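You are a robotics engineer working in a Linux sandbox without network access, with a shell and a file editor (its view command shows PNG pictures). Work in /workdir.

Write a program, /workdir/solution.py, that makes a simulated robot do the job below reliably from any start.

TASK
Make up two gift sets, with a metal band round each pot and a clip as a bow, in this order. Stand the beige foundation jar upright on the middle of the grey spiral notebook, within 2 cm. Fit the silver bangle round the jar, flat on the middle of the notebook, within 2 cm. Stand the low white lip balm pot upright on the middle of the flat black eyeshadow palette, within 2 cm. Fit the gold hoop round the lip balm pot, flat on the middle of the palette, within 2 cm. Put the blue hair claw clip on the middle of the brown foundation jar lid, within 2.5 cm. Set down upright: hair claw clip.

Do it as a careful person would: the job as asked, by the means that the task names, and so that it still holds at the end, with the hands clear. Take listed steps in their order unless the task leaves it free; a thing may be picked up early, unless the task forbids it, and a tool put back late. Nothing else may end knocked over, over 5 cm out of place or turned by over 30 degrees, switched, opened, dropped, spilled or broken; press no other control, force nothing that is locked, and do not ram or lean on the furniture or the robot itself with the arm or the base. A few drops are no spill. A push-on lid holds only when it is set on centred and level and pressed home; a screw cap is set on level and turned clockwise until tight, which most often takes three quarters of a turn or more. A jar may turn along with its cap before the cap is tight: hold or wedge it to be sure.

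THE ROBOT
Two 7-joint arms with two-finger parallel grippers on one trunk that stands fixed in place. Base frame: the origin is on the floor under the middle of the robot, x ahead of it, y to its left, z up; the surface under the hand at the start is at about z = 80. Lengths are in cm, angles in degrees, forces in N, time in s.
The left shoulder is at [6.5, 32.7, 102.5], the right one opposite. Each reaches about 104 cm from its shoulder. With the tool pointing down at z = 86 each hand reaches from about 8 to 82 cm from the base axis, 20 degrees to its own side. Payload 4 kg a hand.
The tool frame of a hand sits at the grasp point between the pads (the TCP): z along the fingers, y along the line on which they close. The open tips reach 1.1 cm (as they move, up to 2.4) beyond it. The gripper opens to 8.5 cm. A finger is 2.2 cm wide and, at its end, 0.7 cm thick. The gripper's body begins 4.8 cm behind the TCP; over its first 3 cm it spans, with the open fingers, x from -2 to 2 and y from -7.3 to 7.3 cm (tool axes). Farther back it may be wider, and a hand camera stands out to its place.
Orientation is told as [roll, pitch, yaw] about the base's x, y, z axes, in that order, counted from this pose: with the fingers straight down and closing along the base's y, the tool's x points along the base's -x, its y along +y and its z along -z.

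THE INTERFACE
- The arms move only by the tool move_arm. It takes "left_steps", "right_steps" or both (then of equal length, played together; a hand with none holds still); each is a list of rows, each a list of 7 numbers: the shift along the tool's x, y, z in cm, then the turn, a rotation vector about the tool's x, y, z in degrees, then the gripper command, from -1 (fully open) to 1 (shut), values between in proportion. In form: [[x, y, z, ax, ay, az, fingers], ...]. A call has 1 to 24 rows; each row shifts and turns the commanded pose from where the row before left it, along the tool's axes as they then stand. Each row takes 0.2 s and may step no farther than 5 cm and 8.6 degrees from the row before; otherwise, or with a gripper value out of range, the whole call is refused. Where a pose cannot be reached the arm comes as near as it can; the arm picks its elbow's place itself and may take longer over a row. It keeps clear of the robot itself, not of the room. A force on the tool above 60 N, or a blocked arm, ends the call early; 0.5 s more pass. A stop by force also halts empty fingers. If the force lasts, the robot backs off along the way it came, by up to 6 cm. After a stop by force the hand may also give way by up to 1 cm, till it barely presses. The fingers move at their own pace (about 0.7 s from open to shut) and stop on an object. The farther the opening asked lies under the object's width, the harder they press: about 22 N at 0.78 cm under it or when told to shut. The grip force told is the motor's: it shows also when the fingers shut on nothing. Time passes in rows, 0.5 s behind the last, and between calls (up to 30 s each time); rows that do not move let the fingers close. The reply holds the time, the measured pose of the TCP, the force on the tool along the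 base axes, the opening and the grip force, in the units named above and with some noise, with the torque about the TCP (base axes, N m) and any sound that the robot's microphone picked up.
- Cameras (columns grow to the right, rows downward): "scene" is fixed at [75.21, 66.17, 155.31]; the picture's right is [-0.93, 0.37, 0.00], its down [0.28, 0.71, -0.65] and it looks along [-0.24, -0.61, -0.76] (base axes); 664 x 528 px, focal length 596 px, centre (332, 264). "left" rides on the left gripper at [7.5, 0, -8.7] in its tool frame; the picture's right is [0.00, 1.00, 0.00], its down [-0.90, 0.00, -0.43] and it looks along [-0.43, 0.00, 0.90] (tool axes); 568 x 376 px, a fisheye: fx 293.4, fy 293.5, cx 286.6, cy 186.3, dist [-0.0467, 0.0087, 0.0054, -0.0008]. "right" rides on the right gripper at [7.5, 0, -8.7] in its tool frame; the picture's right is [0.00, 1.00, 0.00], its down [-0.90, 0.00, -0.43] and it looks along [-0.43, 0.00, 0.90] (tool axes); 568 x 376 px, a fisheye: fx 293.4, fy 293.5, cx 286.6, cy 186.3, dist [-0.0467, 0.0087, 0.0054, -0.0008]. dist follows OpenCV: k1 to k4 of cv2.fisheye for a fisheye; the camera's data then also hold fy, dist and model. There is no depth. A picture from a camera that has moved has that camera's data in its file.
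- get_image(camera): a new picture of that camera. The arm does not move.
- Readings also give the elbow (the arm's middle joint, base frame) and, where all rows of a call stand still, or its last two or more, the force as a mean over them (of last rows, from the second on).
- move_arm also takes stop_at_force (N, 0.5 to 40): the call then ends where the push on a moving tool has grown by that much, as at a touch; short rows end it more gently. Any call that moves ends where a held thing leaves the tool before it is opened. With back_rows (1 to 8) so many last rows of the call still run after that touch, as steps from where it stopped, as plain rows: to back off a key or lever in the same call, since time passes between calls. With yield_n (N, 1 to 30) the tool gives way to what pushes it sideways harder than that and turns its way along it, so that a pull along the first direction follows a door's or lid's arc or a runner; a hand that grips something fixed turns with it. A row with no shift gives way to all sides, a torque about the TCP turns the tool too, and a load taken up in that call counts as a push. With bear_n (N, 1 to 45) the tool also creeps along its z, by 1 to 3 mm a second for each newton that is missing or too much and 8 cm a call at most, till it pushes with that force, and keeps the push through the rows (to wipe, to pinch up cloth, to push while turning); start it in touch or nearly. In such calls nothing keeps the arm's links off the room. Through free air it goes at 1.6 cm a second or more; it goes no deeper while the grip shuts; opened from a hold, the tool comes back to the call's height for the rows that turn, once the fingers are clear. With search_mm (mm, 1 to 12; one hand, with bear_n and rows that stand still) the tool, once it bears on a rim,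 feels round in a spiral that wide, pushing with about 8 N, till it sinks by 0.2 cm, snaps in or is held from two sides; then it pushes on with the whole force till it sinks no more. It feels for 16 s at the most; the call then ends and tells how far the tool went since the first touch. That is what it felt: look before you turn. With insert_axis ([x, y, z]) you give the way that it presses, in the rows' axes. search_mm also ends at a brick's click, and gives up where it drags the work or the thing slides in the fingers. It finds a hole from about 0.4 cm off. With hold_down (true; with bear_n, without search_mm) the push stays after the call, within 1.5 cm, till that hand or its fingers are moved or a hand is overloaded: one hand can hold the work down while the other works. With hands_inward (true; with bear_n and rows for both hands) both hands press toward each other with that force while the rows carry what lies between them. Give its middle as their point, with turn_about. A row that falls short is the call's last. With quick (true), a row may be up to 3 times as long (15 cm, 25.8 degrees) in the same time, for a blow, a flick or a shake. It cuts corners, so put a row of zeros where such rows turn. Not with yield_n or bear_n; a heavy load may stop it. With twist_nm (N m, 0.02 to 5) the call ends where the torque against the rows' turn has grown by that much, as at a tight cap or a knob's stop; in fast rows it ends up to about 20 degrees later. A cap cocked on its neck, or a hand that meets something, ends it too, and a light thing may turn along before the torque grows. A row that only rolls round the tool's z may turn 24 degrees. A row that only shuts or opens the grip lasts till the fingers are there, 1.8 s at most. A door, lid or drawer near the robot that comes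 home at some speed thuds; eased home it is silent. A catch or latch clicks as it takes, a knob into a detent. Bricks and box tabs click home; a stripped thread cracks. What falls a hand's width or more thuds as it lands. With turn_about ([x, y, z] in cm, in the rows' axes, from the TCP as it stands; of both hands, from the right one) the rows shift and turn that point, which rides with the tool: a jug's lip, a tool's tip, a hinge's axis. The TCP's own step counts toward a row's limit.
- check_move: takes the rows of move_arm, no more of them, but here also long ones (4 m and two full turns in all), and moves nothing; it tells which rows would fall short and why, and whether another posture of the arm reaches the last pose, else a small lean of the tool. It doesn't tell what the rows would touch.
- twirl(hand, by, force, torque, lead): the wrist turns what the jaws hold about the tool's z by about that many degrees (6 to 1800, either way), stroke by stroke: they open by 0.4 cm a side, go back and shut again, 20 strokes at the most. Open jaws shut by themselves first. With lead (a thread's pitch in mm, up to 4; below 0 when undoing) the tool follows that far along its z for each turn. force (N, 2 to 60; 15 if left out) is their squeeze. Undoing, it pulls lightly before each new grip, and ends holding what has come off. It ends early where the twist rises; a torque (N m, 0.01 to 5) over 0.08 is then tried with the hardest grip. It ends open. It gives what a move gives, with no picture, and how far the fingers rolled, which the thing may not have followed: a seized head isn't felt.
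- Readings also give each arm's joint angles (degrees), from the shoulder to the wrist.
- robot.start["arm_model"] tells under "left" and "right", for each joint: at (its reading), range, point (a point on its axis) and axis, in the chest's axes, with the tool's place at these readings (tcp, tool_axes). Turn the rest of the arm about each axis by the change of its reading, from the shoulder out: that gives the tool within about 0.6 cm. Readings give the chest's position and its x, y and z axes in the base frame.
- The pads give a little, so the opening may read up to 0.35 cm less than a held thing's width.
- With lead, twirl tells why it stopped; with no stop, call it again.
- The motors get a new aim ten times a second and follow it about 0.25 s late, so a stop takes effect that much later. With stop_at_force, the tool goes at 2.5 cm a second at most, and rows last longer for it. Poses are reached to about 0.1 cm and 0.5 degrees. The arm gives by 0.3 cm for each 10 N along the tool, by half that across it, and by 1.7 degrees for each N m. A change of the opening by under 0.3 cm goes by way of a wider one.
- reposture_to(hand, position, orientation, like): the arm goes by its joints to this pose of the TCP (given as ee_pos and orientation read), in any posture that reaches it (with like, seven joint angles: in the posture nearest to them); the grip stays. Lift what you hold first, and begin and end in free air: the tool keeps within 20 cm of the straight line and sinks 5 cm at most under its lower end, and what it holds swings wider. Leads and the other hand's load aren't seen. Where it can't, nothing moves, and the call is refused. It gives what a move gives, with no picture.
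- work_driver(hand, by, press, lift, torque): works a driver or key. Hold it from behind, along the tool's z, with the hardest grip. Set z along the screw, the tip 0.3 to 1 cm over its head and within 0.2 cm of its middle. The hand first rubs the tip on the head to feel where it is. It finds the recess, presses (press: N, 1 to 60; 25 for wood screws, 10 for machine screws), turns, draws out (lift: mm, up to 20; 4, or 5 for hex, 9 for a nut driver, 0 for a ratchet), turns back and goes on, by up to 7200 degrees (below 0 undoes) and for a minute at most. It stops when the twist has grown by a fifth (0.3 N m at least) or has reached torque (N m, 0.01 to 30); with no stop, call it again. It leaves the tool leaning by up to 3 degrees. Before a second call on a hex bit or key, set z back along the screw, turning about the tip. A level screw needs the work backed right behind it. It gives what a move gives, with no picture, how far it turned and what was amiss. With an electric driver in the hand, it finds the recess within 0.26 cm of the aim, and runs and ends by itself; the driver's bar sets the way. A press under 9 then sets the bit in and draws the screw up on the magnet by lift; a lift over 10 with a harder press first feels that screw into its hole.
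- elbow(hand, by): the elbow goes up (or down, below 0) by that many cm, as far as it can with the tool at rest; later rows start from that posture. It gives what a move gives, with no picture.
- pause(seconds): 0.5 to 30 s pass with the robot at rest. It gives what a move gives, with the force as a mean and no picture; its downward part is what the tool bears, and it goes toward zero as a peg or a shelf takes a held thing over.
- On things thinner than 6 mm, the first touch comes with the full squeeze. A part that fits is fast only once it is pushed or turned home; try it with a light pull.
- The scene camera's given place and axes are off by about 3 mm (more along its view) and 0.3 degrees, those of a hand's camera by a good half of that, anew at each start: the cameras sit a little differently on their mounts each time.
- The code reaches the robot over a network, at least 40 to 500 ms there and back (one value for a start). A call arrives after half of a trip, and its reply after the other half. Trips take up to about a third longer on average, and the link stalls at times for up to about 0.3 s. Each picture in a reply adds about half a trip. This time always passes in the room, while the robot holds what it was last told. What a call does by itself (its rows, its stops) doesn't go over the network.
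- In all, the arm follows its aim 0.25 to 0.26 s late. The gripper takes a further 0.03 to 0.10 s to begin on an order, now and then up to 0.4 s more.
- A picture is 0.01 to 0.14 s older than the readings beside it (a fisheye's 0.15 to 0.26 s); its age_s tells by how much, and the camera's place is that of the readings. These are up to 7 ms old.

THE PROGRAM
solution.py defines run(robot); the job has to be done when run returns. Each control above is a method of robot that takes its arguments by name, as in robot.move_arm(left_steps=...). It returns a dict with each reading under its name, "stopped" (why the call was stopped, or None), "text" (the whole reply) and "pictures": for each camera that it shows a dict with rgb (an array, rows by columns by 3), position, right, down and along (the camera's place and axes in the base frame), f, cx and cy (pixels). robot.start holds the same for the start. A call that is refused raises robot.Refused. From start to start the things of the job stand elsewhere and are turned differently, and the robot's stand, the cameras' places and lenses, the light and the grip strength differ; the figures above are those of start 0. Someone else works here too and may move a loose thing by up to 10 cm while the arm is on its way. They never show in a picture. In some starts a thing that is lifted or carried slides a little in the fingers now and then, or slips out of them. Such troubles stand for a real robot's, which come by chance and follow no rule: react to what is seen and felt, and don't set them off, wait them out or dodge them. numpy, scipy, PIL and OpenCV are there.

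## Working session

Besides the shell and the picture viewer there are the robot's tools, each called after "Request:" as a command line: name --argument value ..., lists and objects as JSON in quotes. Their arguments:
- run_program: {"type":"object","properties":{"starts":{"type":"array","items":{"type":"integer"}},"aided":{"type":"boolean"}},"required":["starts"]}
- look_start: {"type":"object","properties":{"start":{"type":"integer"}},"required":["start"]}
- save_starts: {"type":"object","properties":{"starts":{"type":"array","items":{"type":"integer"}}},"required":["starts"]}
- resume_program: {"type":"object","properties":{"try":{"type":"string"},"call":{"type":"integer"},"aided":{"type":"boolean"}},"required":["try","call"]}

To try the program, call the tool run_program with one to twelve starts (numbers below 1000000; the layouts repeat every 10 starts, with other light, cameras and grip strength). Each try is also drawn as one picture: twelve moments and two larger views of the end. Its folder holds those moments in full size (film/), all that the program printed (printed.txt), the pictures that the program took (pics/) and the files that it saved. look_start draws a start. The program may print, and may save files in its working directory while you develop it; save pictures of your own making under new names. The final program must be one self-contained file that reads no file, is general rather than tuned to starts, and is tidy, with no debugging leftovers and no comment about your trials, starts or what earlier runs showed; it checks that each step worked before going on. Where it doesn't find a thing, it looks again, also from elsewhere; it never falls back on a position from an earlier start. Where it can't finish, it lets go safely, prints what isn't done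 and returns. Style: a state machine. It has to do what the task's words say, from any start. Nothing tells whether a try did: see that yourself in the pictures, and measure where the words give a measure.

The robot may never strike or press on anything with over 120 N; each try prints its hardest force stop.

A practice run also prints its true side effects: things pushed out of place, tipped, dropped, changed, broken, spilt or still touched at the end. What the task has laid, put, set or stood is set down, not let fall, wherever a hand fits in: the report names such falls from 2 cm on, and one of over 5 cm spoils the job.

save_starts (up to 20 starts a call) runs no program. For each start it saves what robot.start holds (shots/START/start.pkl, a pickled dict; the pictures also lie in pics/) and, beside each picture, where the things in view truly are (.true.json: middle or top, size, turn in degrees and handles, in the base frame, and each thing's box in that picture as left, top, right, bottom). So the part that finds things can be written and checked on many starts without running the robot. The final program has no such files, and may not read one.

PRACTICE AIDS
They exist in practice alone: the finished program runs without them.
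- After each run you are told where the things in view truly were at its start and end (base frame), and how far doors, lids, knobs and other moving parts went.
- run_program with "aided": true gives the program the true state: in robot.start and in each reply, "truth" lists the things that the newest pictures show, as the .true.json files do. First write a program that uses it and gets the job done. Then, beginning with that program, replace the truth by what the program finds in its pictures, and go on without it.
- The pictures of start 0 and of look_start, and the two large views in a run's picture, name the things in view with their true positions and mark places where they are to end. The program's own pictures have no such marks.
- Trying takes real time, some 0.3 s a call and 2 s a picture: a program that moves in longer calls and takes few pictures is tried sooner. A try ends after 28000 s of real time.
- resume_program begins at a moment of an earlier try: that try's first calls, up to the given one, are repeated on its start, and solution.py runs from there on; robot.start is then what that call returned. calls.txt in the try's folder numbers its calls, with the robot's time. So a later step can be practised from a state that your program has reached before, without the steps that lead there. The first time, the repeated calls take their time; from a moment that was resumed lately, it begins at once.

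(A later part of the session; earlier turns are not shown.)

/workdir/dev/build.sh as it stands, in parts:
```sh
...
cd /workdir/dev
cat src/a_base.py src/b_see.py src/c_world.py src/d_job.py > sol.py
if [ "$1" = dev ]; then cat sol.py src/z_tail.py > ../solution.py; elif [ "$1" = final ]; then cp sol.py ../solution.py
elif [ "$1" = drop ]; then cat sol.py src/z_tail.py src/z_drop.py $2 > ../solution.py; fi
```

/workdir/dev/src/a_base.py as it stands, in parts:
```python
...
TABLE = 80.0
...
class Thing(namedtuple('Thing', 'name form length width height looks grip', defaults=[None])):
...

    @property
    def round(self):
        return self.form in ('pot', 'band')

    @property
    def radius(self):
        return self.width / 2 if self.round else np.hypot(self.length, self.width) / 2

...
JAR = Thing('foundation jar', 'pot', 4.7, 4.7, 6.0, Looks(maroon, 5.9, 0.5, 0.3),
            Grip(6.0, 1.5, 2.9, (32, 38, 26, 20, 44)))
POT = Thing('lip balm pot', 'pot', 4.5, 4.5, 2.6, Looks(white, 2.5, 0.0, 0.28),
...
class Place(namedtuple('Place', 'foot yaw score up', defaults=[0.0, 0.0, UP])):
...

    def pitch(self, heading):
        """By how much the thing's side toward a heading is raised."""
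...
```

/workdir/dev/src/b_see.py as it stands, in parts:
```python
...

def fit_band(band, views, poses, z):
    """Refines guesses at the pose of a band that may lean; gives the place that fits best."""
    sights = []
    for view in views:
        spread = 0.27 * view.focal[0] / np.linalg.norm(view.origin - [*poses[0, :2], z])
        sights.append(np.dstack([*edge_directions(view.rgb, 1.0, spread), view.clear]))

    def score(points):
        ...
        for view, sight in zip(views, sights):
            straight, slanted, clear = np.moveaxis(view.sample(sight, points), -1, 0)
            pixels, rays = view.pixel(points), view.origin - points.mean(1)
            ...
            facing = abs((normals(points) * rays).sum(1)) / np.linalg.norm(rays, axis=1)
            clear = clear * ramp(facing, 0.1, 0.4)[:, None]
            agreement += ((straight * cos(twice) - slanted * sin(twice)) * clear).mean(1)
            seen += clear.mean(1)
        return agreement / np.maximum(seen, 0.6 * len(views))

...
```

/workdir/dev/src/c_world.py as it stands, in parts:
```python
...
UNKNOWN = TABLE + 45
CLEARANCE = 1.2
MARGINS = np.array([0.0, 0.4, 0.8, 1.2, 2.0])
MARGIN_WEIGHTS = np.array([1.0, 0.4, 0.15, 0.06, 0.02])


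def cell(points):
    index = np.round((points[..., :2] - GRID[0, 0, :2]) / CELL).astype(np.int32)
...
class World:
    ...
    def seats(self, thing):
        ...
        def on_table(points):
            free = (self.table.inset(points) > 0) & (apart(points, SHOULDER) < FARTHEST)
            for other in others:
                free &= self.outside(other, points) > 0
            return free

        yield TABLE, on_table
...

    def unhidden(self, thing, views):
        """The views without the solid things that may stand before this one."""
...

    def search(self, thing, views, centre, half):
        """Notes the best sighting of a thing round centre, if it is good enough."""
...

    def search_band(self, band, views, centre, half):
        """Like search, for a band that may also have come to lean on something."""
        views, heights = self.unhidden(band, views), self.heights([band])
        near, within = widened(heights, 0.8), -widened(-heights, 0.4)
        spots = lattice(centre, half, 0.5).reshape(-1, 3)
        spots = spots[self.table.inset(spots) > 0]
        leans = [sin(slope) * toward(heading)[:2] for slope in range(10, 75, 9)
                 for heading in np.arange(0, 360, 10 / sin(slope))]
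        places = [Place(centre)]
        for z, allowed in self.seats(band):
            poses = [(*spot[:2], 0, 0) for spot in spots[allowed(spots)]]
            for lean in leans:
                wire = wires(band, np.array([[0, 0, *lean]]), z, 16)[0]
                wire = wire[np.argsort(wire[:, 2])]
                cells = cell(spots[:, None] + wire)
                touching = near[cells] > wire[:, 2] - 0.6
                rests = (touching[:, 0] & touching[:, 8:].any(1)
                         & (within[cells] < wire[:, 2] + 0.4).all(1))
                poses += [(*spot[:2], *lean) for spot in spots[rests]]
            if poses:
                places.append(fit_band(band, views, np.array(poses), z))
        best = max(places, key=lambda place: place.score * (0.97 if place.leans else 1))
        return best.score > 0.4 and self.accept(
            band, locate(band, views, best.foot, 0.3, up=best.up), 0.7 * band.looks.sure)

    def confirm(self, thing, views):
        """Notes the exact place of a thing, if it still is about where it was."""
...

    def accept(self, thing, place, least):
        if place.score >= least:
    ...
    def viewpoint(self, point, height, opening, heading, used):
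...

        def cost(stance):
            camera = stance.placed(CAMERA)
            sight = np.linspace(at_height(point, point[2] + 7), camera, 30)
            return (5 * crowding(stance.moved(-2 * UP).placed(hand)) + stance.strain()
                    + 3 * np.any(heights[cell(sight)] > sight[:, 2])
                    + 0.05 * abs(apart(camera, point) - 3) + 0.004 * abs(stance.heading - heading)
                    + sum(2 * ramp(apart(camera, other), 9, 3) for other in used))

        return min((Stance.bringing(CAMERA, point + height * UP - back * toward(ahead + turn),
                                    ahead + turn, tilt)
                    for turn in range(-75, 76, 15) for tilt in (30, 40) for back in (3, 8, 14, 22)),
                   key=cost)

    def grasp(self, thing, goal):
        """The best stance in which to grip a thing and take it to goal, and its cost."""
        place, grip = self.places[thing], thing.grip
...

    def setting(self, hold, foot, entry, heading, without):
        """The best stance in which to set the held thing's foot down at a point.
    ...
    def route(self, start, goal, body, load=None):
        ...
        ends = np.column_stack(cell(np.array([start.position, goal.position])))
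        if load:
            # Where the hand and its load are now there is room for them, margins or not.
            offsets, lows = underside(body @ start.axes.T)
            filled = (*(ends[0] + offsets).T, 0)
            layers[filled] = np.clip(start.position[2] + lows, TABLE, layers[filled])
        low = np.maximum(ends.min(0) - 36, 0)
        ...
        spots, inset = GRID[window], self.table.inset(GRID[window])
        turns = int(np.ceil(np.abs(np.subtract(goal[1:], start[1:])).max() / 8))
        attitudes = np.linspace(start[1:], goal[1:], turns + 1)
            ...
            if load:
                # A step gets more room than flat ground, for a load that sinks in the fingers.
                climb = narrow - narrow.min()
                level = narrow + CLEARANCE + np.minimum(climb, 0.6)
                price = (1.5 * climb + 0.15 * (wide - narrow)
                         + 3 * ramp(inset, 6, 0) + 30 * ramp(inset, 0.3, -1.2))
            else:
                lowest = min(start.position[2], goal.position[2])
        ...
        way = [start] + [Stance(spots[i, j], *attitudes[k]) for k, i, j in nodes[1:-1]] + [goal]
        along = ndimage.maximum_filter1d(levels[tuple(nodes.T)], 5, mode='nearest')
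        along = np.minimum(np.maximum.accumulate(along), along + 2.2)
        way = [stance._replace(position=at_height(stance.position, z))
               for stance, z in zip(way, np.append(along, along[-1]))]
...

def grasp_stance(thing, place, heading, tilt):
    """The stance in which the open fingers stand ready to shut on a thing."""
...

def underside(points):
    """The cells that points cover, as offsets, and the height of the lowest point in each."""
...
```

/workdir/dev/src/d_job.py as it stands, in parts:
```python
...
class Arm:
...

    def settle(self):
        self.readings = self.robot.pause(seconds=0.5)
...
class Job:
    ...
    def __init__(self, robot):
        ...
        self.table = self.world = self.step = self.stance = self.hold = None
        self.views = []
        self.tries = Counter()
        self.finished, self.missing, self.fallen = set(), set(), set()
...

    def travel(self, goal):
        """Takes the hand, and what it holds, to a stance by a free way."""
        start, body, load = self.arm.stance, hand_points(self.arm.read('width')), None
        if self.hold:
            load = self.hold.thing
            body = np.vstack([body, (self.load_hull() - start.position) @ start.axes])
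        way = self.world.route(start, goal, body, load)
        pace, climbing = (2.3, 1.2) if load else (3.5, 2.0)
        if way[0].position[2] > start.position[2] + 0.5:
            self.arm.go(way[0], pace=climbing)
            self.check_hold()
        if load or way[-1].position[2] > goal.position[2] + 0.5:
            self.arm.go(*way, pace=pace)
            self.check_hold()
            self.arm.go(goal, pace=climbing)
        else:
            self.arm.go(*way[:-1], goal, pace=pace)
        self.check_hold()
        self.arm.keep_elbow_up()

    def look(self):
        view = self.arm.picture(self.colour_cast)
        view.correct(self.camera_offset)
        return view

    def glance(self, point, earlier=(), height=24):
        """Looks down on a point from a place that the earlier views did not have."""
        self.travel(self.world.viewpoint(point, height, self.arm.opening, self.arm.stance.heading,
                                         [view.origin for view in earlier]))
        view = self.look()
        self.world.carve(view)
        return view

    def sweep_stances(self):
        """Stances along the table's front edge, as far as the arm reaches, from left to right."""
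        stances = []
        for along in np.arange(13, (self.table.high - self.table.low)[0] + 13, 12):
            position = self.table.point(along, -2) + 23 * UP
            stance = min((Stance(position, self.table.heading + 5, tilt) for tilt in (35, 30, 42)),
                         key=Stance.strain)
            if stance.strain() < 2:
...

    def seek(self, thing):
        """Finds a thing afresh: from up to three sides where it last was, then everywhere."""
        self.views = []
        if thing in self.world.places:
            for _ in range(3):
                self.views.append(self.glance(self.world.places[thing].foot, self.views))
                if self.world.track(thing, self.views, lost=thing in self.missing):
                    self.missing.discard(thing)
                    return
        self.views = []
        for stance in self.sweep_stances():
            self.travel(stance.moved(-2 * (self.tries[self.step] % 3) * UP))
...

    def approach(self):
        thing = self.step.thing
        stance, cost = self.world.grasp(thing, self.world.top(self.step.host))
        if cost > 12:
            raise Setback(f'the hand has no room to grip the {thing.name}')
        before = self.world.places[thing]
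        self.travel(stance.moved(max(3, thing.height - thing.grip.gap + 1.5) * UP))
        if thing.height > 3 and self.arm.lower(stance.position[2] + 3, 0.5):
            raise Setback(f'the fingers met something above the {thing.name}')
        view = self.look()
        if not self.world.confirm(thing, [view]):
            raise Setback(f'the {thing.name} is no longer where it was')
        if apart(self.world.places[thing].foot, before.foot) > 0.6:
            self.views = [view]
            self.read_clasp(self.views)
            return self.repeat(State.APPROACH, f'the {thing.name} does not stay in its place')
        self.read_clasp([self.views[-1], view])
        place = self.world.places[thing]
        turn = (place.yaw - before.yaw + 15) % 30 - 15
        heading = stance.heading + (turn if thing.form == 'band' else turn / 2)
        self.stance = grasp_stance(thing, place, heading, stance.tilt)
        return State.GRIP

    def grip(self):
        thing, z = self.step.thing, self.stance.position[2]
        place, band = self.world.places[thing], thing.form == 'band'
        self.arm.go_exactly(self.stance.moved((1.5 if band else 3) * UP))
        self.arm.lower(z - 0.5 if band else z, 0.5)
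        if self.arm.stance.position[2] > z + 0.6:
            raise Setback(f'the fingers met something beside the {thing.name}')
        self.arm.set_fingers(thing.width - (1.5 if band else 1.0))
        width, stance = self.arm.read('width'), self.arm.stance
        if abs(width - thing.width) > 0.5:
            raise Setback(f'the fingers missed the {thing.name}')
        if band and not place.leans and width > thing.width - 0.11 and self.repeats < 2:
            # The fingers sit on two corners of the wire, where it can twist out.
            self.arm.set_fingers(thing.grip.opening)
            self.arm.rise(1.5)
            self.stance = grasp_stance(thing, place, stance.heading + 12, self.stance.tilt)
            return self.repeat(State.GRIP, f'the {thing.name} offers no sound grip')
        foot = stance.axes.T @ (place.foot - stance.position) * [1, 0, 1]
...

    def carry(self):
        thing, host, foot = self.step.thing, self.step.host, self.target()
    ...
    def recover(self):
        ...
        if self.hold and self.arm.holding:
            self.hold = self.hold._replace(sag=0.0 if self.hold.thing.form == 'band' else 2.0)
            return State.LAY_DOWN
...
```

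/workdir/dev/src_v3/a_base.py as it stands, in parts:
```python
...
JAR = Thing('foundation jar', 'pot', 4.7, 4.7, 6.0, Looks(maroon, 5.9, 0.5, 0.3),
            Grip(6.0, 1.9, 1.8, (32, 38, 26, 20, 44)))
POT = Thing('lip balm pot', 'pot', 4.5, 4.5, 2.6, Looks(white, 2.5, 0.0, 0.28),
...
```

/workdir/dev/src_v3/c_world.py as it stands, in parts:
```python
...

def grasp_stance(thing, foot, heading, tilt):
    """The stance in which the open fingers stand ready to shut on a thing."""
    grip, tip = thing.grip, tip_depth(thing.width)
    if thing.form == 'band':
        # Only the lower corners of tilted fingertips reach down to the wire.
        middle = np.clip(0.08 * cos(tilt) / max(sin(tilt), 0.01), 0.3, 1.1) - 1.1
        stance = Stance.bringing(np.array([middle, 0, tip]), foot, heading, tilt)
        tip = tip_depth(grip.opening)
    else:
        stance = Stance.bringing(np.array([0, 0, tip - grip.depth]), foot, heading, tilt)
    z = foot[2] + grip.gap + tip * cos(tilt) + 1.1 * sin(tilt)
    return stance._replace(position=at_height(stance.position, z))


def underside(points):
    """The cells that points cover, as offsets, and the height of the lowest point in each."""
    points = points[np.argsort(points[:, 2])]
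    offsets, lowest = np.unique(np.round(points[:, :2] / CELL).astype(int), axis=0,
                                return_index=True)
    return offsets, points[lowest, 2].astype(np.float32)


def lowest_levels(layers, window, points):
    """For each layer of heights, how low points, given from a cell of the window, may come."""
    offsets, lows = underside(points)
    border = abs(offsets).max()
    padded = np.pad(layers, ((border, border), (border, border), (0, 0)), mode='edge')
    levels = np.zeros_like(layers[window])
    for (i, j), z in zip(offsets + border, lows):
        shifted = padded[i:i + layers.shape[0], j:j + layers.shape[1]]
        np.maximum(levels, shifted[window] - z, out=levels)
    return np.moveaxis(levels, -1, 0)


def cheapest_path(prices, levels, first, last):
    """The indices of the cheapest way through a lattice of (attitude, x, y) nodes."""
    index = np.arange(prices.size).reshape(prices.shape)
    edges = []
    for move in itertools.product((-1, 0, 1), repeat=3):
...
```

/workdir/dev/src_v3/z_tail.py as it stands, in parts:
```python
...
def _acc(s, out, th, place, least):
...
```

```bash
cd /workdir/dev; cat > e23.py <<'E'
from ed import *
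sub('a_base.py',"Grip(6.0, 1.5, 2.9, (32","Grip(6.0, 1.9, 1.8, (32")
# ---- seeing: what hides a band counts only below its top
sub('b_see.py','''def fit_band(band, views, poses, z):
    """Refines guesses at the pose of a band that may lean; gives the place that fits best."""
''','''def fit_band(band, views, solids, poses, z):
    """Refines guesses at the pose of a band that may lean; gives the place that fits best."""
''')
sub('b_see.py','''        sights.append(np.dstack([*edge_directions(view.rgb, 1.0, spread), view.clear]))
''','''        cover = np.max([~view.without([hull]).clear * hull[:, 2].max() for hull in solids]
                       + [~view.clear * 2 * TABLE], 0)
        sights.append(np.dstack([*edge_directions(view.rgb, 1.0, spread), view.clear, cover]))
''')
sub('b_see.py',"straight, slanted, clear = np.moveaxis","straight, slanted, clear, cover = np.moveaxis")
sub('b_see.py',"clear = clear * ramp(facing, 0.1, 0.4)[:, None]","clear = clear * (points[..., 2] > cover) * ramp(facing, 0.1, 0.4)[:, None]")
# ---- world
sub('c_world.py',"CLEARANCE = 1.2","CLEARANCE = 1.0")
sub('c_world.py','''            for other in others:
                free &= self.outside(other, points) > 0
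''','''            for other in others:
                if other.form != 'band' or thing not in (JAR, CLIP):
                    free &= self.outside(other, points) > 0
''')
between('c_world.py','    def unhidden','    def search(','''    def solids_before(self, thing):
        """The hulls of the solid things that may hide this one."""
        top = self.top(thing)[2] if thing in self.places else TABLE + thing.height
        return [self.hull(other) for other in self.places
                if other is not thing and other.form in ('pot', 'clip')
                and self.top(other)[2] > top and (other, thing) != (JAR, CLIP)]

    def unhidden(self, thing, views):
        solids = self.solids_before(thing)
        return [view.without(solids) for view in views]

''')
between('c_world.py','    def search_band','    def confirm','''    def search_band(self, band, views, centre, half):
        """Like search, for a band that may also have come to lean on something."""
        heights = self.heights([band])
        near, within = widened(heights, 0.8), -widened(-heights, 0.4)
        spots = lattice(centre, half, 0.5).reshape(-1, 3)
        spots = spots[(self.table.inset(spots) > 0) & (self.clutter[cell(spots)] < TABLE + 2)]
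        leans = [sin(slope) * toward(heading)[:2] for slope in range(10, 75, 9)
                 for heading in np.arange(0, 360, 10 / sin(slope))]
        places = [Place(centre)]
        for z, allowed in self.seats(band):
            seat = widened((abs(heights - z) < 0.3).astype(np.uint8), 1.2) > 0
            poses = [(*spot[:2], 0, 0) for spot in spots[allowed(spots)]]
            for lean in leans:
                wire = wires(band, np.array([[0, 0, *lean]]), z, 16)[0]
                wire = wire[np.argsort(wire[:, 2])]
                cells = cell(spots[:, None] + wire)
                rests = (seat[cells][:, 0] & (near[cells] > wire[:, 2] - 0.6)[:, 8:].any(1)
                         & (within[cells] < wire[:, 2] + 0.4).all(1))
                poses += [(*spot[:2], *lean) for spot in spots[rests]]
            if poses:
                places.append(fit_band(band, views, self.solids_before(band), np.array(poses), z))
        best = max(places, key=lambda place: place.score * (0.93 if place.leans else 1))
        return self.accept(band, best, 0.42)

''')
between('c_world.py','        def cost(stance):\n            camera','    def grasp(self','''        def cost(stance):
            camera = stance.placed(CAMERA)
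            sight = np.linspace(at_height(point, point[2] + 7), camera, 30)
            x, _, z = (point - camera) @ stance.axes
            return (5 * crowding(stance.moved(-2 * UP).placed(hand)) + stance.strain()
                    + 3 * np.any(heights[cell(sight)] > sight[:, 2])
                    + ramp(x / z, -0.1, 0.15) + 0.04 * abs(apart(camera, point) - 3)
                    + 0.004 * abs(stance.heading - heading)
                    + sum(2 * ramp(apart(camera, other), 20, 3) for other in used))

        return min((Stance.bringing(CAMERA, point + height * UP - back * toward(ahead + turn),
                                    ahead + turn, tilt)
                    for turn in range(-75, 76, 15) for back, tilt in OUTLOOKS), key=cost)

''')
sub('c_world.py','''MARGIN_WEIGHTS = np.array([1.0, 0.4, 0.15, 0.06, 0.02])
''','''MARGIN_WEIGHTS = np.array([1.0, 0.4, 0.15, 0.06, 0.02])
# How far the camera stands back from what it looks at, and the hand's tilt for that.
OUTLOOKS = ((-10, 0), (3, 30), (3, 40), (8, 30), (8, 40), (14, 40), (22, 40), (22, 50))
''')
between('c_world.py','    def grasp(self','    def setting','''    def grasp(self, thing, goal, failed):
        """The best stance in which to grip a thing and take it to goal, and its cost.

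        failed: the headings at which the grip has come to nothing.
        """
        place = self.places[thing]
        crowding, hand = self.crowding([thing]), hand_points(thing.grip.opening)
        ahead = bearing(place.foot - SHOULDER)

        def cost(stance):
            return (crowding(stance.placed(hand)) + stance.strain() + stance.moved(4 * UP).strain()
                    + 0.003 * abs(stance.heading - ahead)
                    + sum(ramp(abs(stance.heading - heading), 30, 0) for heading in failed))

        offers = leaning_grasps(thing, place) if place.leans else level_grasps(thing, place, goal)
        return min(((stance, price + cost(stance)) for stance, price in offers),
                   key=lambda offer: offer[1])

''')
sub('c_world.py','''                level = narrow + CLEARANCE + np.minimum(climb, 0.6)
                price = (1.5 * climb + 0.15 * (wide - narrow)
''','''                level = narrow + CLEARANCE + np.minimum(climb, 0.5)
                price = (climb * (1.5 + 4 * ramp(inset, 6, 1)) + 0.15 * (wide - narrow)
''')
sub('c_world.py','''        along = np.minimum(np.maximum.accumulate(along), along + 2.2)
''','''        if load:
            along = ndimage.grey_closing(along, 7, mode='nearest')
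        else:
            along = np.minimum(np.maximum.accumulate(along), along + 1.5)
''')
between('c_world.py','def grasp_stance','def underside','''def grasp_stance(thing, foot, heading, tilt):
    """The stance in which the open fingers stand ready to shut on a thing that is level."""
    grip, tip = thing.grip, tip_depth(thing.width)
    if thing.form == 'band':
        # Only the lower corners of tilted fingertips reach down to the wire.
        middle = np.clip(0.08 * cos(tilt) / max(sin(tilt), 0.01), 0.3, 1.1) - 1.1
        stance = Stance.bringing(np.array([middle, 0, tip]), foot, heading, tilt)
        tip = tip_depth(grip.opening)
    else:
        stance = Stance.bringing(np.array([0, 0, tip - grip.depth]), foot, heading, tilt)
    z = foot[2] + grip.gap + tip * cos(tilt) + 1.1 * sin(tilt)
    return stance._replace(position=at_height(stance.position, z))


def level_grasps(thing, place, goal):
    """Stances for gripping a thing, each with a price for how badly it suits the way to goal."""
    # A band is gripped across two flats of its twelve-sided wire, a clip across its jaws.
    first, every = {'band': (place.yaw + 15, 30), 'clip': (place.yaw, 180)}.get(thing.form, (0, 5))
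    ahead = bearing(place.foot - SHOULDER)
    for rank, tilt in enumerate(thing.grip.tilts):
        price = 0.1 * rank + min(grasp_stance(thing, goal, bearing(goal - SHOULDER) + turn, tilt)
                                 .moved(2 * UP).strain() for turn in range(-60, 61, 30))
        for heading in ahead + (first - ahead) % every + np.arange(-180, 180, every):
            yield grasp_stance(thing, place.foot, heading, tilt), price


def leaning_grasps(band, place):
    """Stances for gripping a leaning band at its sides or a little lower, each with a price."""
    tip, ground = tip_depth(band.grip.opening), place.hull(band)[:, 2].min()
    for heading in bearing(place.foot - SHOULDER) + np.arange(-180, 180, 5):
        askew = abs(place.up @ toward(heading + 90))
        if askew > 0.15:
            continue
        for tilt, shift in itertools.product(range(-20, 61, 10), (0.0, 0.5, 1.0, 1.5)):
            stance = Stance.bringing(np.array([0, 0, tip - 1]), place.foot + shift * place.downhill,
                                     heading, tilt)
            lowest = ground + tip * cos(tilt) + 1.1 * sin(abs(tilt))
            yield (stance.moved(max(lowest - stance.position[2], 0) * UP),
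                   3 * askew + 0.4 * shift + 0.015 * abs(tilt - 5)
                   + 0.02 * max(abs(tilt - place.pitch(heading) - 15) - 30, 0))


''')
sub('a_base.py','''    def pitch(self, heading):''','''    @property
    def downhill(self):
        return toward(bearing(self.up))

    def pitch(self, heading):''')
# ---- job
sub('d_job.py','''    def settle(self):''','''    @property
    def twisted(self):
        """Whether the wrist has flipped over or is near the end of its range."""
        bend, roll = self.read('joint angles')[5:]
        return bend < 0 or abs(roll) > 150

    def settle(self):''')
sub('d_job.py',"        self.views = []\n        self.tries = Counter()","        self.views, self.failed_headings = [], []\n        self.tries = Counter()")
between('d_job.py','    def travel(self','    def look(self','''    def travel(self, goal):
        """Takes the hand, and what it holds, to a stance by a free way."""
        if self.arm.twisted and not self.hold and goal is not HOME:
            self.travel(HOME)
            self.arm.swing_to(HOME, HOME_JOINTS)
        start, body, load = self.arm.stance, hand_points(self.arm.read('width')), None
        if self.hold:
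            load = self.hold.thing
            body = np.vstack([body, (self.load_hull() - start.position) @ start.axes])
        way = self.world.route(start, goal, body, load)
        climbing = 1.2 if load else 2.0
        if way[0].position[2] > start.position[2] + 0.5:
            self.arm.go(way[0], pace=climbing)
            self.check_hold()
        if load:
            self.carry_along(way)
            self.arm.go(goal, pace=climbing)
        elif way[-1].position[2] > goal.position[2] + 0.5:
            self.arm.go(*way)
            self.arm.go(goal, pace=climbing)
        else:
            self.arm.go(*way[:-1], goal)
        self.check_hold()
        self.arm.keep_elbow_up()

    def carry_along(self, way):
        """Follows a way but comes down only by feel, since the load may have slid unnoticed."""
        leg, level = [], self.arm.stance.position[2]
        for stance in way:
            z = stance.position[2]
            level = max(level, z)
            leg.append(stance.moved((level - z) * UP))
            if stance is way[-1] or level > z + 0.5:
                self.arm.go(*leg, pace=2.3)
                self.check_hold()
                if stance is not way[-1] and self.arm.lower(z, 0.5):
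                    raise Setback(f'the {self.hold.thing.name} hangs low in the fingers')
                leg, level = [], z

''')
between('d_job.py','    def seek(self','        self.views = []\n        for stance in self.sweep','''    def seek(self, thing):
        """Finds a thing afresh: from up to five sides where it last was, then everywhere."""
        self.views = []
        while thing in self.world.places and len(self.views) < 5:
            self.views.append(self.glance(self.world.places[thing].foot, self.views))
            if len(self.views) == 3:
                self.world.confirm_neighbours(thing, self.views)
            if self.world.track(thing, self.views, lost=thing in self.missing):
                self.missing.discard(thing)
                return
''')
sub('c_world.py','''    def accept(self''','''    def confirm_neighbours(self, thing, views):
        for other in list(self.places):
            close = self.outside(other, self.places[thing].foot) < 8
            if close and other is not thing and (other, thing) != (JAR, CLIP):
                self.confirm(other, views)

    def accept(self''')
between('d_job.py','    def approach(self','    def carry(self','''    def approach(self):
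        thing = self.step.thing
        stance, cost = self.world.grasp(thing, self.world.top(self.step.host), self.failed_headings)
        if cost > 12:
            raise Setback(f'the hand has no room to grip the {thing.name}')
        before = self.world.places[thing]
        self.travel(stance.moved(max(3, thing.height - thing.grip.gap + 1.5) * UP))
        if before.leans:
            self.stance = stance
            return State.GRIP
        if thing.height > 3 and self.arm.lower(stance.position[2] + 3, 0.5):
            raise Setback(f'the fingers met something above the {thing.name}')
        view = self.look()
        if not self.world.confirm(thing, [view]):
            raise Setback(f'the {thing.name} is no longer where it was')
        if apart(self.world.places[thing].foot, before.foot) > 0.6:
            self.views = [view]
            self.read_clasp(self.views)
            return self.repeat(State.APPROACH, f'the {thing.name} does not stay in its place')
        self.read_clasp([self.views[-1], view])
        place = self.world.places[thing]
        turn = (place.yaw - before.yaw + 15) % 30 - 15
        heading = stance.heading + (turn if thing.form == 'band' else turn / 2)
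        self.stance = grasp_stance(thing, place.foot, heading, stance.tilt)
        return State.GRIP

    def grip(self):
        thing, z = self.step.thing, self.stance.position[2]
        place, band = self.world.places[thing], thing.form == 'band'
        self.arm.go_exactly(self.stance.moved((1.5 if band else 3) * UP))
        self.arm.lower(z - 0.5 if band else z, 0.5)
        if self.arm.stance.position[2] > z + (0.4 if place.leans else 0.6):
            complaint = f'the fingers met something beside the {thing.name}'
            if not place.leans:
                raise Setback(complaint)
            self.arm.rise(1)
            self.stance = self.stance.moved(0.5 * place.downhill)
            return self.repeat(State.GRIP, complaint)
        self.arm.set_fingers(thing.width - (1.5 if band else 1.0))
        width, stance = self.arm.read('width'), self.arm.stance
        if not self.arm.holding or abs(width - thing.width) > (0.9 if place.leans else 0.5):
            raise Setback(f'the fingers missed the {thing.name}')
        if band and not place.leans and width > thing.width - 0.11 and self.repeats < 2:
            # The fingers sit on two corners of the wire, where it can twist out.
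            self.arm.set_fingers(thing.grip.opening)
            self.arm.rise(1.5)
            self.stance = grasp_stance(thing, place.foot, stance.heading + 12, self.stance.tilt)
            return self.repeat(State.GRIP, f'the {thing.name} offers no sound grip')
        foot = stance.axes.T @ (place.foot - stance.position) * [1, 0, 1]
        tilt = self.stance.tilt - place.pitch(stance.heading)
        self.hold = Hold(thing, foot, tilt, place.yaw - stance.heading, width)
        self.repeats, self.failed_headings = 0, []
        del self.world.places[thing]
        return State.LAY_DOWN if place.leans else State.CARRY

''')
sub('d_job.py','''        self.arm.go_exactly(self.stance.moved((1.5 if band else 3) * UP))
''','''        self.failed_headings.append(self.stance.heading)
        self.arm.go_exactly(self.stance.moved((1.5 if band else 3) * UP))
''')
sub('d_job.py',"== 'band' else 2.0)","== 'band' else 2.5)")
sub('z_tail.py',"lambda s, out, th, goal: _tr('  grasp'","lambda s, out, th, goal, f: _tr('  grasp'")
sub('z_tail.py',"'yaw %.0f' % place.yaw, ''","'yaw %.0f lean %.0f' % (place.yaw, np.degrees(np.arccos(place.up[2]))), ''")
E
python e23.py; ./build.sh; sed -i 's/W.grasp(th,W.top(host))/W.grasp(th,W.top(host),[])/' t12.py; python t16.py 015 3 | cut -c1-150; python t16.py 013 2 | cut -c1-150
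```

```text
50 [58, 59, 60] hoop true 22 ok | 0.57 [0.1, 0.2, -0.0] t21 | 0.48 [-0.1, 0.8, 1.1] t21 | 0.48 [0.1, 6.2, 1.9] t30 19s
52 [18, 19, 20] bangle true 0 ok | 0.61 [-0.1, 0.2, 0.0] t0 | 0.27 [-0.1, 13.4, 0.4] t25 | 0.26 [-0.4, 13.7, 1.0] t9 16s
52 [22, 23, 24] bangle true 65 NO | 0.27 [2.5, 13.9, -3.1] t0 | 0.27 [2.2, 13.6, -1.9] t13 | 0.26 [2.8, 13.9, -3.2] t15 18s
52 [52, 53, 54] hoop true 20 ok | 0.60 [0.0, 0.0, -0.1] t20 | 0.44 [-0.4, 0.2, 1.0] t20 | 0.43 [-4.5, 5.4, 2.1] t34 20s
52 [60, 61, 62] hoop true 33 ok | 0.52 [0.1, -0.0, -0.2] t28 | 0.50 [-0.1, 0.1, -0.5] t30 | 0.43 [0.4, -0.5, -1.6] t31 20s
53 [18, 19, 20] bangle true 16 ok | 0.67 [-0.1, 0.1, -0.1] t15 | 0.52 [-0.2, 0.1, 0.1] t0 | 0.06 [-6.2, 15.8, 0.5] t0 22s
53 [26, 27, 28] bangle true 0 ok | 0.63 [-0.0, 0.1, 0.0] t0 | 0.63 [0.1, 0.0, -0.6] t8 15s
53 [42, 43, 44] hoop true 0 ok | 0.75 [0.0, 0.1, -0.0] t0 | 0.40 [-11.9, 14.3, 3.3] t40 | 0.36 [-5.6, -11.5, 1.7] t13 21s
53 [46, 47, 48] hoop true 55 ok | 0.49 [0.0, 0.1, -0.2] t49 | 0.41 [-1.6, 2.0, 0.6] t30 | 0.36 [8.6, 7.8, 1.0] t51 20s
54 [50, 51, 52] hoop true 0 ok | 0.75 [0.0, 0.0, -0.0] t0 | 0.34 [8.8, 7.6, 1.9] t9 | 0.29 [11.1, -3.8, 2.8] t38 19s
54 [54, 55, 56] hoop true 0 ok | 0.49 [-0.3, 0.2, 1.9] t43 | 0.35 [4.8, -9.6, 1.8] t54 | 0.31 [-0.1, -9.7, 1.3] t85 20s
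55 [51, 52, 53] hoop true 0 ok | 0.60 [-0.3, 0.3, -0.0] t0 | 0.32 [-11.0, 11.4, 3.2] t39 | 0.31 [-12.4, -1.8, 2.5] t30 19s
55 [55, 56, 57] hoop true 5 ok | 0.51 [-0.3, 0.3, -0.2] t0 | 0.46 [-4.7, 5.5, 2.6] t28 | 0.24 [9.3, 9.5, 3.6] t76 12s
40 [36, 37] hoop true 38 ok | 0.69 [-0.2, 0.0, -0.2] t33 | 0.61 [-0.6, 0.4, 0.7] t20 | 0.33 [-6.6, -13.5, 2.2] t90 16s
41 [19, 20] bangle true 0 ok | 0.67 [-0.0, 0.5, -0.5] t10 | 0.63 [-0.0, 0.3, 0.0] t0 | 0.18 [-2.4, 13.2, 1.2] t13 17s
41 [31, 32] hoop true 0 ok | 0.68 [-0.2, 0.4, -0.0] t0 | 0.53 [-3.8, -9.2, 1.8] t14 | 0.50 [-3.9, 5.5, 2.9] t30 16s
41 [34, 35] hoop true 22 ok | 0.75 [-0.1, 0.3, -0.1] t21 | 0.55 [-8.3, -10.1, 0.5] t11 | 0.53 [-8.1, 4.9, 1.7] t28 16s
42 [16, 17] bangle true 61 NO | 0.30 [0.7, 11.3, -1.5] t51 | 0.29 [0.9, 11.5, -1.4] t21 | 0.29 [0.9, 11.7, -1.7] t23 15s
42 [21, 22] bangle true 0 ok | 0.54 [-0.2, 0.2, 0.0] t0 | 0.38 [-17.4, 4.9, 1.5] t48 | 0.26 [-1.1, 13.5, 1.0] t9 15s
42 [35, 36] hoop true 0 ok | 0.75 [-0.2, 0.1, -0.0] t0 | 0.34 [-13.4, -7.6, 3.9] t90 | 0.31 [-13.5, -7.6, 4.3] t81 16s
42 [37, 38] hoop true 16 ok | 0.71 [-0.1, 0.2, -0.0] t17 | 0.60 [-0.4, 0.6, 0.9] t13 | 0.49 [-4.7, 6.5, 2.0] t29 16s
43 [16, 17] bangle true 16 ok | 0.65 [-0.2, 0.2, -1.0] t0 | 0.47 [-0.4, 0.1, 0.0] t0 15s
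43 [33, 34] hoop true 0 ok | 0.71 [-0.2, 0.2, -0.0] t0 | 0.42 [-1.1, -10.9, 2.0] t19 | 0.33 [-4.4, 7.8, 3.2] t37 15s
43 [35, 36] hoop true 0 ok | 0.67 [-0.1, 0.2, -0.0] t0 | 0.47 [-3.4, 6.1, 3.2] t37 | 0.37 [7.1, 11.0, 3.4] t55 17s
44 [29, 30] hoop true 12 ok | 0.62 [-0.1, -0.1, -0.2] t17 | 0.47 [-0.7, 0.2, 0.8] t8 | 0.26 [11.1, 3.1, 1.9] t41 17s
45 [16, 17] bangle true 0 ok | 0.67 [0.0, 0.2, 0.0] t0 | 0.65 [0.0, 0.2, -0.4] t10 | 0.29 [-1.2, 12.4, 1.5] t17 17s
45 [34, 35] hoop true 16 ok | 0.68 [0.2, 0.1, 0.0] t18 | 0.58 [-0.1, 0.6, 1.0] t15 | 0.50 [-0.2, 0.8, 1.2] t12 16s
45 [38, 39] hoop true 0 ok | 0.70 [0.1, 0.1, -0.0] t0 | 0.53 [-7.1, 9.8, 2.9] t30 | 0.49 [-7.0, -0.6, 3.4] t56 19s
46 [16, 17] bangle true 58 ok | 0.48 [0.2, -0.3, -0.1] t59 | 0.34 [10.6, -5.8, -2.5] t29 15s
46 [39, 40] hoop true 20 ok | 0.62 [0.2, -0.1, -0.0] t21 | 0.53 [-5.1, 4.1, 2.1] t36 | 0.31 [11.8, 3.9, 2.0] t43 14s
46 [42, 43] hoop true 0 ok | 0.74 [0.0, -0.1, 0.3] t8 | 0.55 [-5.7, 6.2, 2.8] t28 | 0.27 [11.0, 9.7, 3.8] t76 15s
47 [16, 17] bangle true 0 ok | 0.60 [-0.1, 0.3, 0.0] t0 | 0.32 [9.2, 16.0, -0.2] t15 14s
47 [33, 34] hoop true 0 ok | 0.66 [-0.2, 0.1, -0.0] t0 | 0.34 [-1.8, 7.0, 3.6] t50 | 0.31 [-7.7, 2.2, 3.3] t53 15s
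47 [35, 36] hoop true 15 ok | 0.71 [0.0, 0.2, 0.1] t17 | 0.56 [-0.4, 0.6, 1.3] t11 | 0.34 [-6.3, 2.9, 1.0] t12 8s
```

```bash
cd /workdir/dev; python t12.py 012_start30 012_start32 012_start35 012_start37 | cut -c1-130
```

```text
30 foundation j h-80 t32 c0.3 -> h-79 strain 0.0 min inset 0.7 h-55 z 111111111133333333333333333 2.4s
30 bangle h-20 t0 c0.1 -> h-19 strain 0.0 min inset 9.7 h-19 z 3333359999 1.1s
30 lip balm pot h-80 t38 c1.1 -> h-79 strain 0.0 min inset 1.5 h-63 z 11111111233333333 1.8s
30 hoop h-19 t15 c0.3 -> h-19 strain 0.0 min inset 4.4 h-19 z 1111111366666 1.1s
30 hair claw cl h54 t15 c0.4 -> h-9 strain 0.0 min inset 6.5 h-9 z 111111333333333333 1.5s
32 foundation j h-70 t32 c0.4 -> h-74 strain 0.0 min inset 1.1 h-46 z 1111111111111123333333333333 2.6s
32 bangle h-11 t10 c0.3 -> h-9 strain 0.0 min inset 9.7 h-9 z 113333399999 1.1s
32 lip balm pot h-85 t38 c1.4 -> h-84 strain 0.0 min inset 1.2 h-84 z 11111111111133333 1.8s
32 hoop h-23 t30 c0.6 -> h11 strain 0.0 min inset 5.8 h11 z 1111111133666666 1.4s
32 hair claw cl h57 t15 c0.3 -> h-9 strain 0.0 min inset 6.5 h-9 z 11111113333333333333 1.7s
35 foundation j h-80 t32 c0.3 -> h-79 strain 0.0 min inset 0.7 h-71 z 111111113333333333333333333 2.3s
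35 bangle h16 t0 c0.2 -> h16 strain 0.0 min inset 9.3 h16 z 333399999 0.9s
35 lip balm pot h-85 t38 c1.1 -> h-86 strain 0.0 min inset 0.9 h-69 z 11111113333333 1.8s
35 hoop h-31 t30 c0.6 -> h-56 strain 0.0 min inset 3.1 h-56 z 1111111111366666 1.9s
35 hair claw cl h54 t15 c0.4 -> h-14 strain 0.0 min inset 6.2 h-14 z 111111133333333333 1.9s
37 foundation j h-65 t32 c0.4 -> h-69 strain 0.0 min inset 1.1 h-57 z 111111111333333333333333333 2.2s
37 bangle h-58 t35 c0.8 -> h-69 strain 0.0 min inset 6.8 h-58 z 1111113333359999 1.5s
37 lip balm pot h-80 t38 c1.8 -> h-79 strain 0.0 min inset 1.3 h-63 z 1111111233333333 2.1s
37 hoop h-9 t0 c0.1 -> h-9 strain 0.0 min inset 5.0 h-9 z 666666 1.0s
37 hair claw cl h57 t15 c0.3 -> h-9 strain 0.0 min inset 6.5 h-9 z 1111111233333333333 2.3s
```

View /workdir/v/a.png

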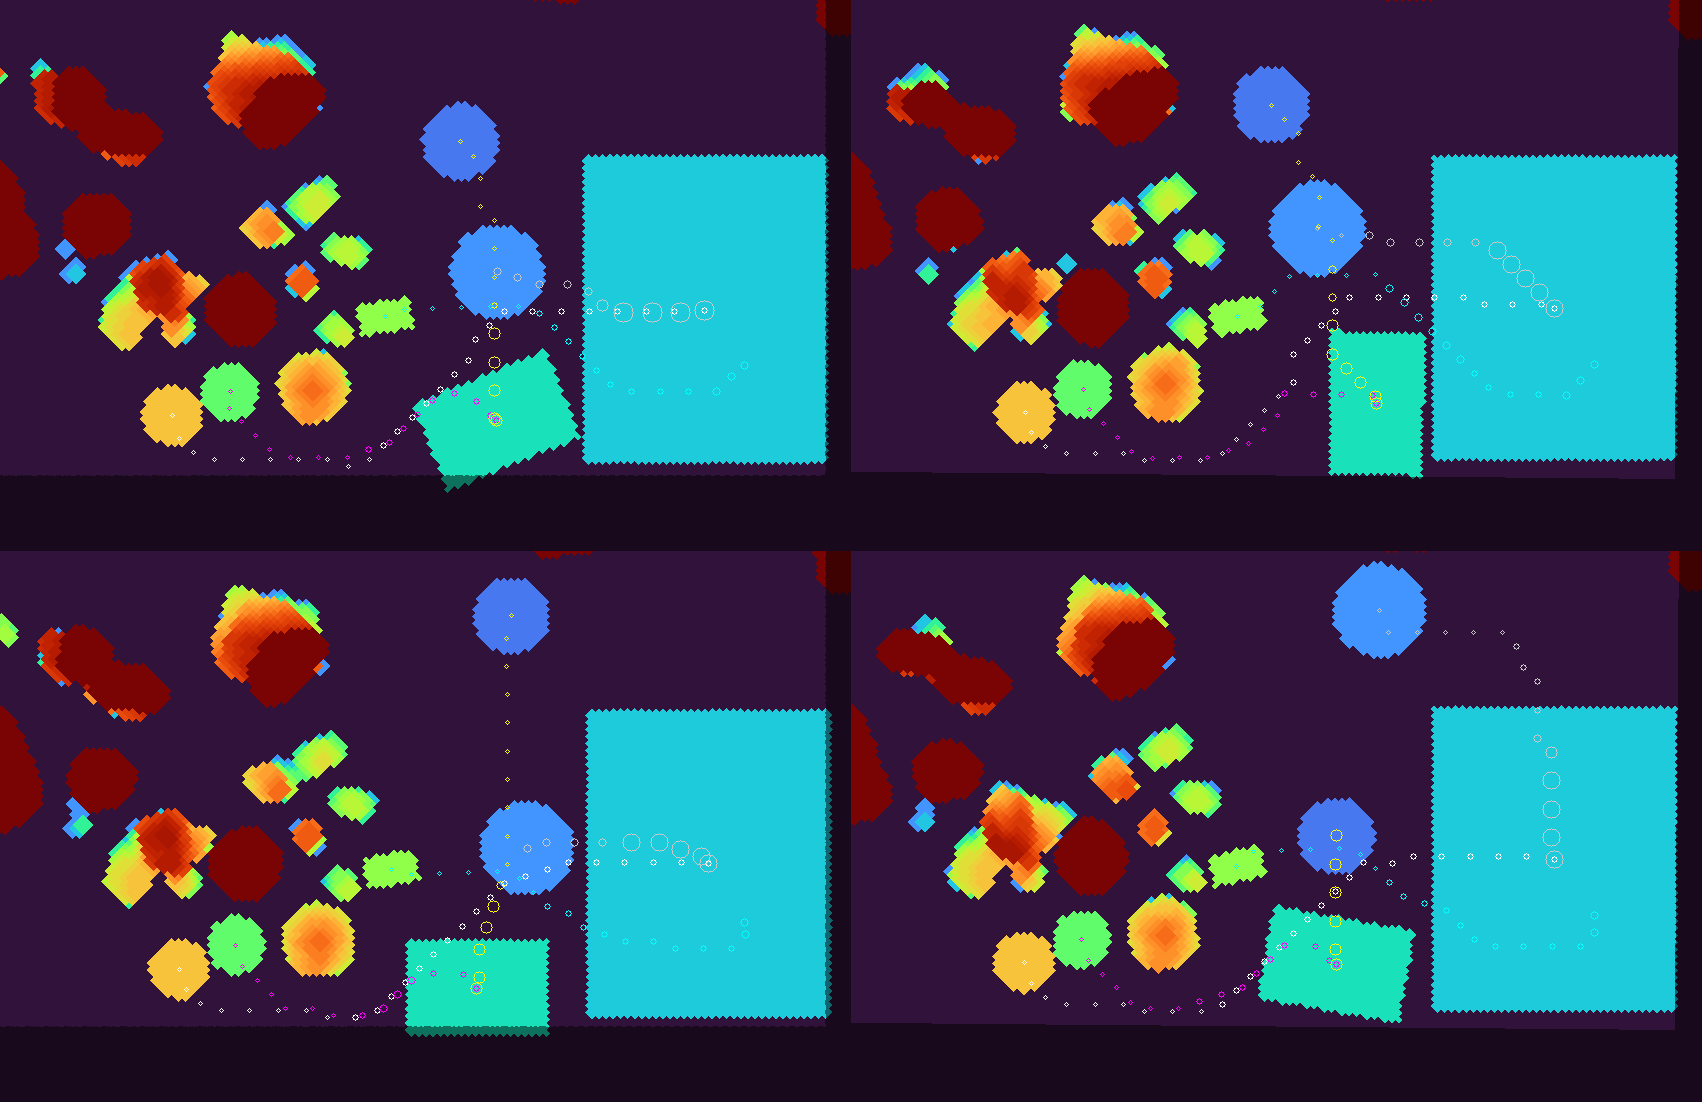

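```bash
cd /workdir/dev; cat > e24.py <<'E'
from ed import *
sub('a_base.py',"Grip(6.0, 1.9, 1.8, (32","Grip(6.0, 1.5, 3.0, (32")
sub('b_see.py','''        sights.append(np.dstack([*edge_directions(view.rgb, 1.0, spread), view.clear, cover]))
''','''        colour = cv2.dilate(band.looks.colour(*shades(view.rgb)), np.ones((3, 3)))
        tint = band.looks.blind + (1 - band.looks.blind) * ramp(colour, 0, 0.6)
        straight, slanted = edge_directions(view.rgb, 1.0, spread)
        sights.append(np.dstack([straight * tint, slanted * tint, view.clear, cover]))
''')
sub('b_see.py',"np.maximum(seen, 0.6 * len(views))","np.maximum(seen, 0.5 * len(views))")
sub('c_world.py','''                # A step gets more room than flat ground, for a load that sinks in the fingers.
                climb = narrow - narrow.min()
                level = narrow + CLEARANCE + np.minimum(climb, 0.5)
                price = (climb * (1.5 + 4 * ramp(inset, 6, 1)) + 0.15 * (wide - narrow)
''','''                # A step gets more room than flat ground, for a load that sinks in the fingers.
                climb = narrow - narrow.min()
                level = narrow + CLEARANCE + np.minimum(climb, 0.5)
                fall = np.maximum(climb - ground, 0)
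                price = (fall * (2 + 3 * ramp(inset, 4, 1)) + 0.15 * (wide - narrow)
''')
sub('c_world.py','''        turns = int(''','''        ground = -widened(np.where(heights < TABLE + 2, TABLE - heights, 0), 1.6)[window]
        turns = int(''')
sub('c_world.py',"levels[tuple(nodes.T)], 5, mode","levels[tuple(nodes.T)], 3, mode")
E
python e24.py; ./build.sh; python t16.py 015 3 | cut -c1-130; python t16.py 013 2 | cut -c1-130 | grep -E "^4[0-36]";  python t12.py 012_start30 012_start32 012_start35 012_start37 012_start33 012_start34 | cut -c1-130 | grep -E "found|clip|cl h"; python -c "
from PIL import Image
i=Image.open('/workdir/v/a.png'); i.resize((i.width*2//3,i.height*2//3),Image.LANCZOS).save('/workdir/v/a.png')"
```

```text
50 [58, 59, 60] hoop true 22 ok | 0.57 [0.1, 0.2, -0.1] t21 | 0.47 [-0.0, 1.0, 0.8] t16 | 0.40 [-0.1, 1.2, 1.2] t16 22s
52 [18, 19, 20] bangle true 0 ok | 0.61 [-0.2, 0.2, 0.0] t0 | 0.30 [-15.4, -2.5, 0.7] t31 | 0.26 [-0.4, 13.7, 1.0] t10 16s
52 [22, 23, 24] bangle true 65 NO | 0.32 [0.0, -0.0, 0.0] t62 | 0.29 [-13.7, -1.2, -2.0] t39 | 0.27 [2.2, 13.6, -1.8] t15 21s
52 [52, 53, 54] hoop true 20 ok | 0.60 [0.0, 0.0, -0.1] t20 | 0.40 [-0.5, 0.2, 0.9] t18 | 0.34 [-0.7, 0.1, 1.6] t24 24s
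52 [60, 61, 62] hoop true 33 ok | 0.52 [0.0, -0.0, -0.2] t28 | 0.48 [-0.1, 0.2, -0.6] t28 | 0.40 [0.5, -0.4, -1.4] t34 22s
53 [18, 19, 20] bangle true 16 ok | 0.67 [-0.1, 0.1, -0.1] t15 | 0.52 [-0.2, 0.0, 0.1] t0 | 0.05 [-6.1, 15.1, 1.4] t15 21s
53 [26, 27, 28] bangle true 0 ok | 0.63 [-0.0, 0.1, 0.0] t0 | 0.63 [0.0, 0.0, -0.5] t9 17s
53 [42, 43, 44] hoop true 0 ok | 0.75 [0.0, 0.1, -0.0] t0 | 0.31 [-12.0, 14.3, 3.1] t36 | 0.17 [-13.9, -9.8, 1.0] t0 26s
53 [46, 47, 48] hoop true 55 ok | 0.48 [0.0, -0.0, -0.1] t52 | 0.35 [8.1, 6.6, 1.5] t76 | 0.35 [-1.8, 2.1, 0.5] t29 20s
54 [50, 51, 52] hoop true 0 ok | 0.74 [0.0, 0.1, -0.0] t0 | 0.24 [6.4, 6.3, 2.8] t29 | 0.15 [11.0, -3.7, 2.8] t38 16s
54 [54, 55, 56] hoop true 0 ok | 0.45 [0.2, 0.0, 1.3] t27 | 0.25 [11.3, 8.6, -1.5] t0 | 0.20 [4.9, -9.7, 1.7] t50 16s
55 [51, 52, 53] hoop true 0 ok | 0.56 [-0.3, 0.4, -0.0] t0 | 0.24 [-3.0, 14.6, 3.9] t86 | 0.20 [-3.4, 15.2, 3.7] t52 16s
55 [55, 56, 57] hoop true 5 ok | 0.48 [-0.3, 0.2, -0.2] t0 | 0.29 [-0.8, 0.5, 1.2] t0 | 0.13 [9.4, 9.4, 3.6] t76 11s
40 [36, 37] hoop true 38 ok | 0.68 [-0.2, 0.0, -0.1] t36 | 0.58 [-0.6, 0.4, 0.9] t23 | 0.22 [-11.4, -14.7, 1.7] t56 16s
41 [19, 20] bangle true 0 ok | 0.67 [-0.0, 0.5, -0.4] t11 | 0.63 [-0.0, 0.3, 0.0] t0 | 0.22 [-2.1, 12.9, 1.6] t20 15s
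41 [31, 32] hoop true 0 ok | 0.67 [-0.2, 0.3, -0.0] t0 | 0.36 [-1.2, 1.4, 3.3] t39 | 0.21 [-3.7, -9.2, 1.8] t15 17s
41 [34, 35] hoop true 22 ok | 0.78 [0.0, 0.3, -0.3] t18 | 0.30 [-8.3, 5.1, 1.7] t28 | 0.22 [-8.3, -10.2, 0.4] t8 16s
42 [16, 17] bangle true 61 NO | 0.35 [0.8, 11.5, -1.7] t46 | 0.35 [0.9, 11.7, -1.6] t18 | 0.35 [0.9, 11.7, -1.7] t23 16s
42 [21, 22] bangle true 0 ok | 0.54 [-0.2, 0.2, 0.0] t0 | 0.47 [-17.2, 5.1, 1.5] t48 | 0.26 [-1.1, 13.5, 1.0] t10 14s
42 [35, 36] hoop true 0 ok | 0.75 [-0.2, 0.2, -0.0] t0 | 0.16 [-13.7, -7.9, 3.9] t81 | 0.15 [-13.5, -8.0, 4.2] t73 21s
42 [37, 38] hoop true 16 ok | 0.71 [-0.1, 0.2, -0.0] t16 | 0.60 [-0.4, 0.6, 0.9] t13 | 0.30 [-4.8, 6.5, 2.0] t29 14s
43 [16, 17] bangle true 16 ok | 0.65 [-0.2, 0.2, -1.0] t0 | 0.46 [-0.4, 0.0, 0.0] t0 14s
43 [33, 34] hoop true 0 ok | 0.70 [-0.2, 0.2, -0.0] t0 | 0.33 [-4.5, 7.8, 3.1] t34 | 0.31 [5.9, 9.3, 3.8] t75 17s
43 [35, 36] hoop true 0 ok | 0.67 [-0.1, 0.2, -0.0] t0 | 0.44 [-3.6, 6.4, 3.0] t32 | 0.36 [6.6, 10.9, 3.6] t63 18s
46 [16, 17] bangle true 58 ok | 0.47 [0.2, -0.3, -0.1] t59 | 0.33 [10.6, -5.7, -2.6] t27 14s
46 [39, 40] hoop true 20 ok | 0.62 [0.2, -0.1, -0.0] t21 | 0.39 [-0.5, 0.4, 1.3] t16 | 0.16 [12.4, 1.1, 2.8] t79 16s
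46 [42, 43] hoop true 0 ok | 0.68 [0.1, -0.1, -0.0] t0 | 0.24 [-5.7, 6.2, 2.8] t27 | 0.17 [10.8, 4.7, 3.4] t55 14s
30 foundation j h-25 t32 c0.1 -> h-9 strain 0.0 min inset 1.2 h-41 z 111111111133333333333333333 2.5s
30 hair claw cl h54 t15 c0.4 -> h-9 strain 0.0 min inset 6.2 h-1 z 1111111333333333333 1.6s
32 foundation j h-25 t32 c0.1 -> h-69 strain 0.0 min inset 1.1 h-47 z 111111111111113333333333333 3.3s
32 hair claw cl h57 t15 c0.3 -> h-9 strain 0.0 min inset 6.5 h-9 z 11111111333333333333 1.9s
35 foundation j h-25 t32 c0.1 -> h-74 strain 0.0 min inset 1.2 h-39 z 111111111333333333333333333 2.9s
35 hair claw cl h54 t15 c0.4 -> h-14 strain 0.0 min inset 6.2 h-14 z 111111133333333333 1.6s
37 foundation j h-15 t32 c0.1 -> h-69 strain 0.0 min inset 1.6 h-38 z 111111111333333333333333333 2.9s
37 hair claw cl h57 t15 c0.3 -> h-9 strain 0.0 min inset 6.4 h-17 z 1111111133333333333 1.7s
33 foundation j h-25 t32 c0.1 -> h-70 strain 0.0 min inset 1.2 h-33 z 111111111333333333333333333333 2.5s
33 hair claw cl h54 t15 c0.3 -> h-15 strain 0.0 min inset 6.6 h-15 z 1111111333333333 1.6s
34 foundation j h-25 t32 c0.1 -> h-26 strain 0.0 min inset 1.5 h-34 z 111111113333333333333333333333333 1.9s
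34 hair claw cl h57 t15 c0.8 -> h-16 strain 0.0 min inset 6.4 h-16 z 111111113333333333 1.9s
```

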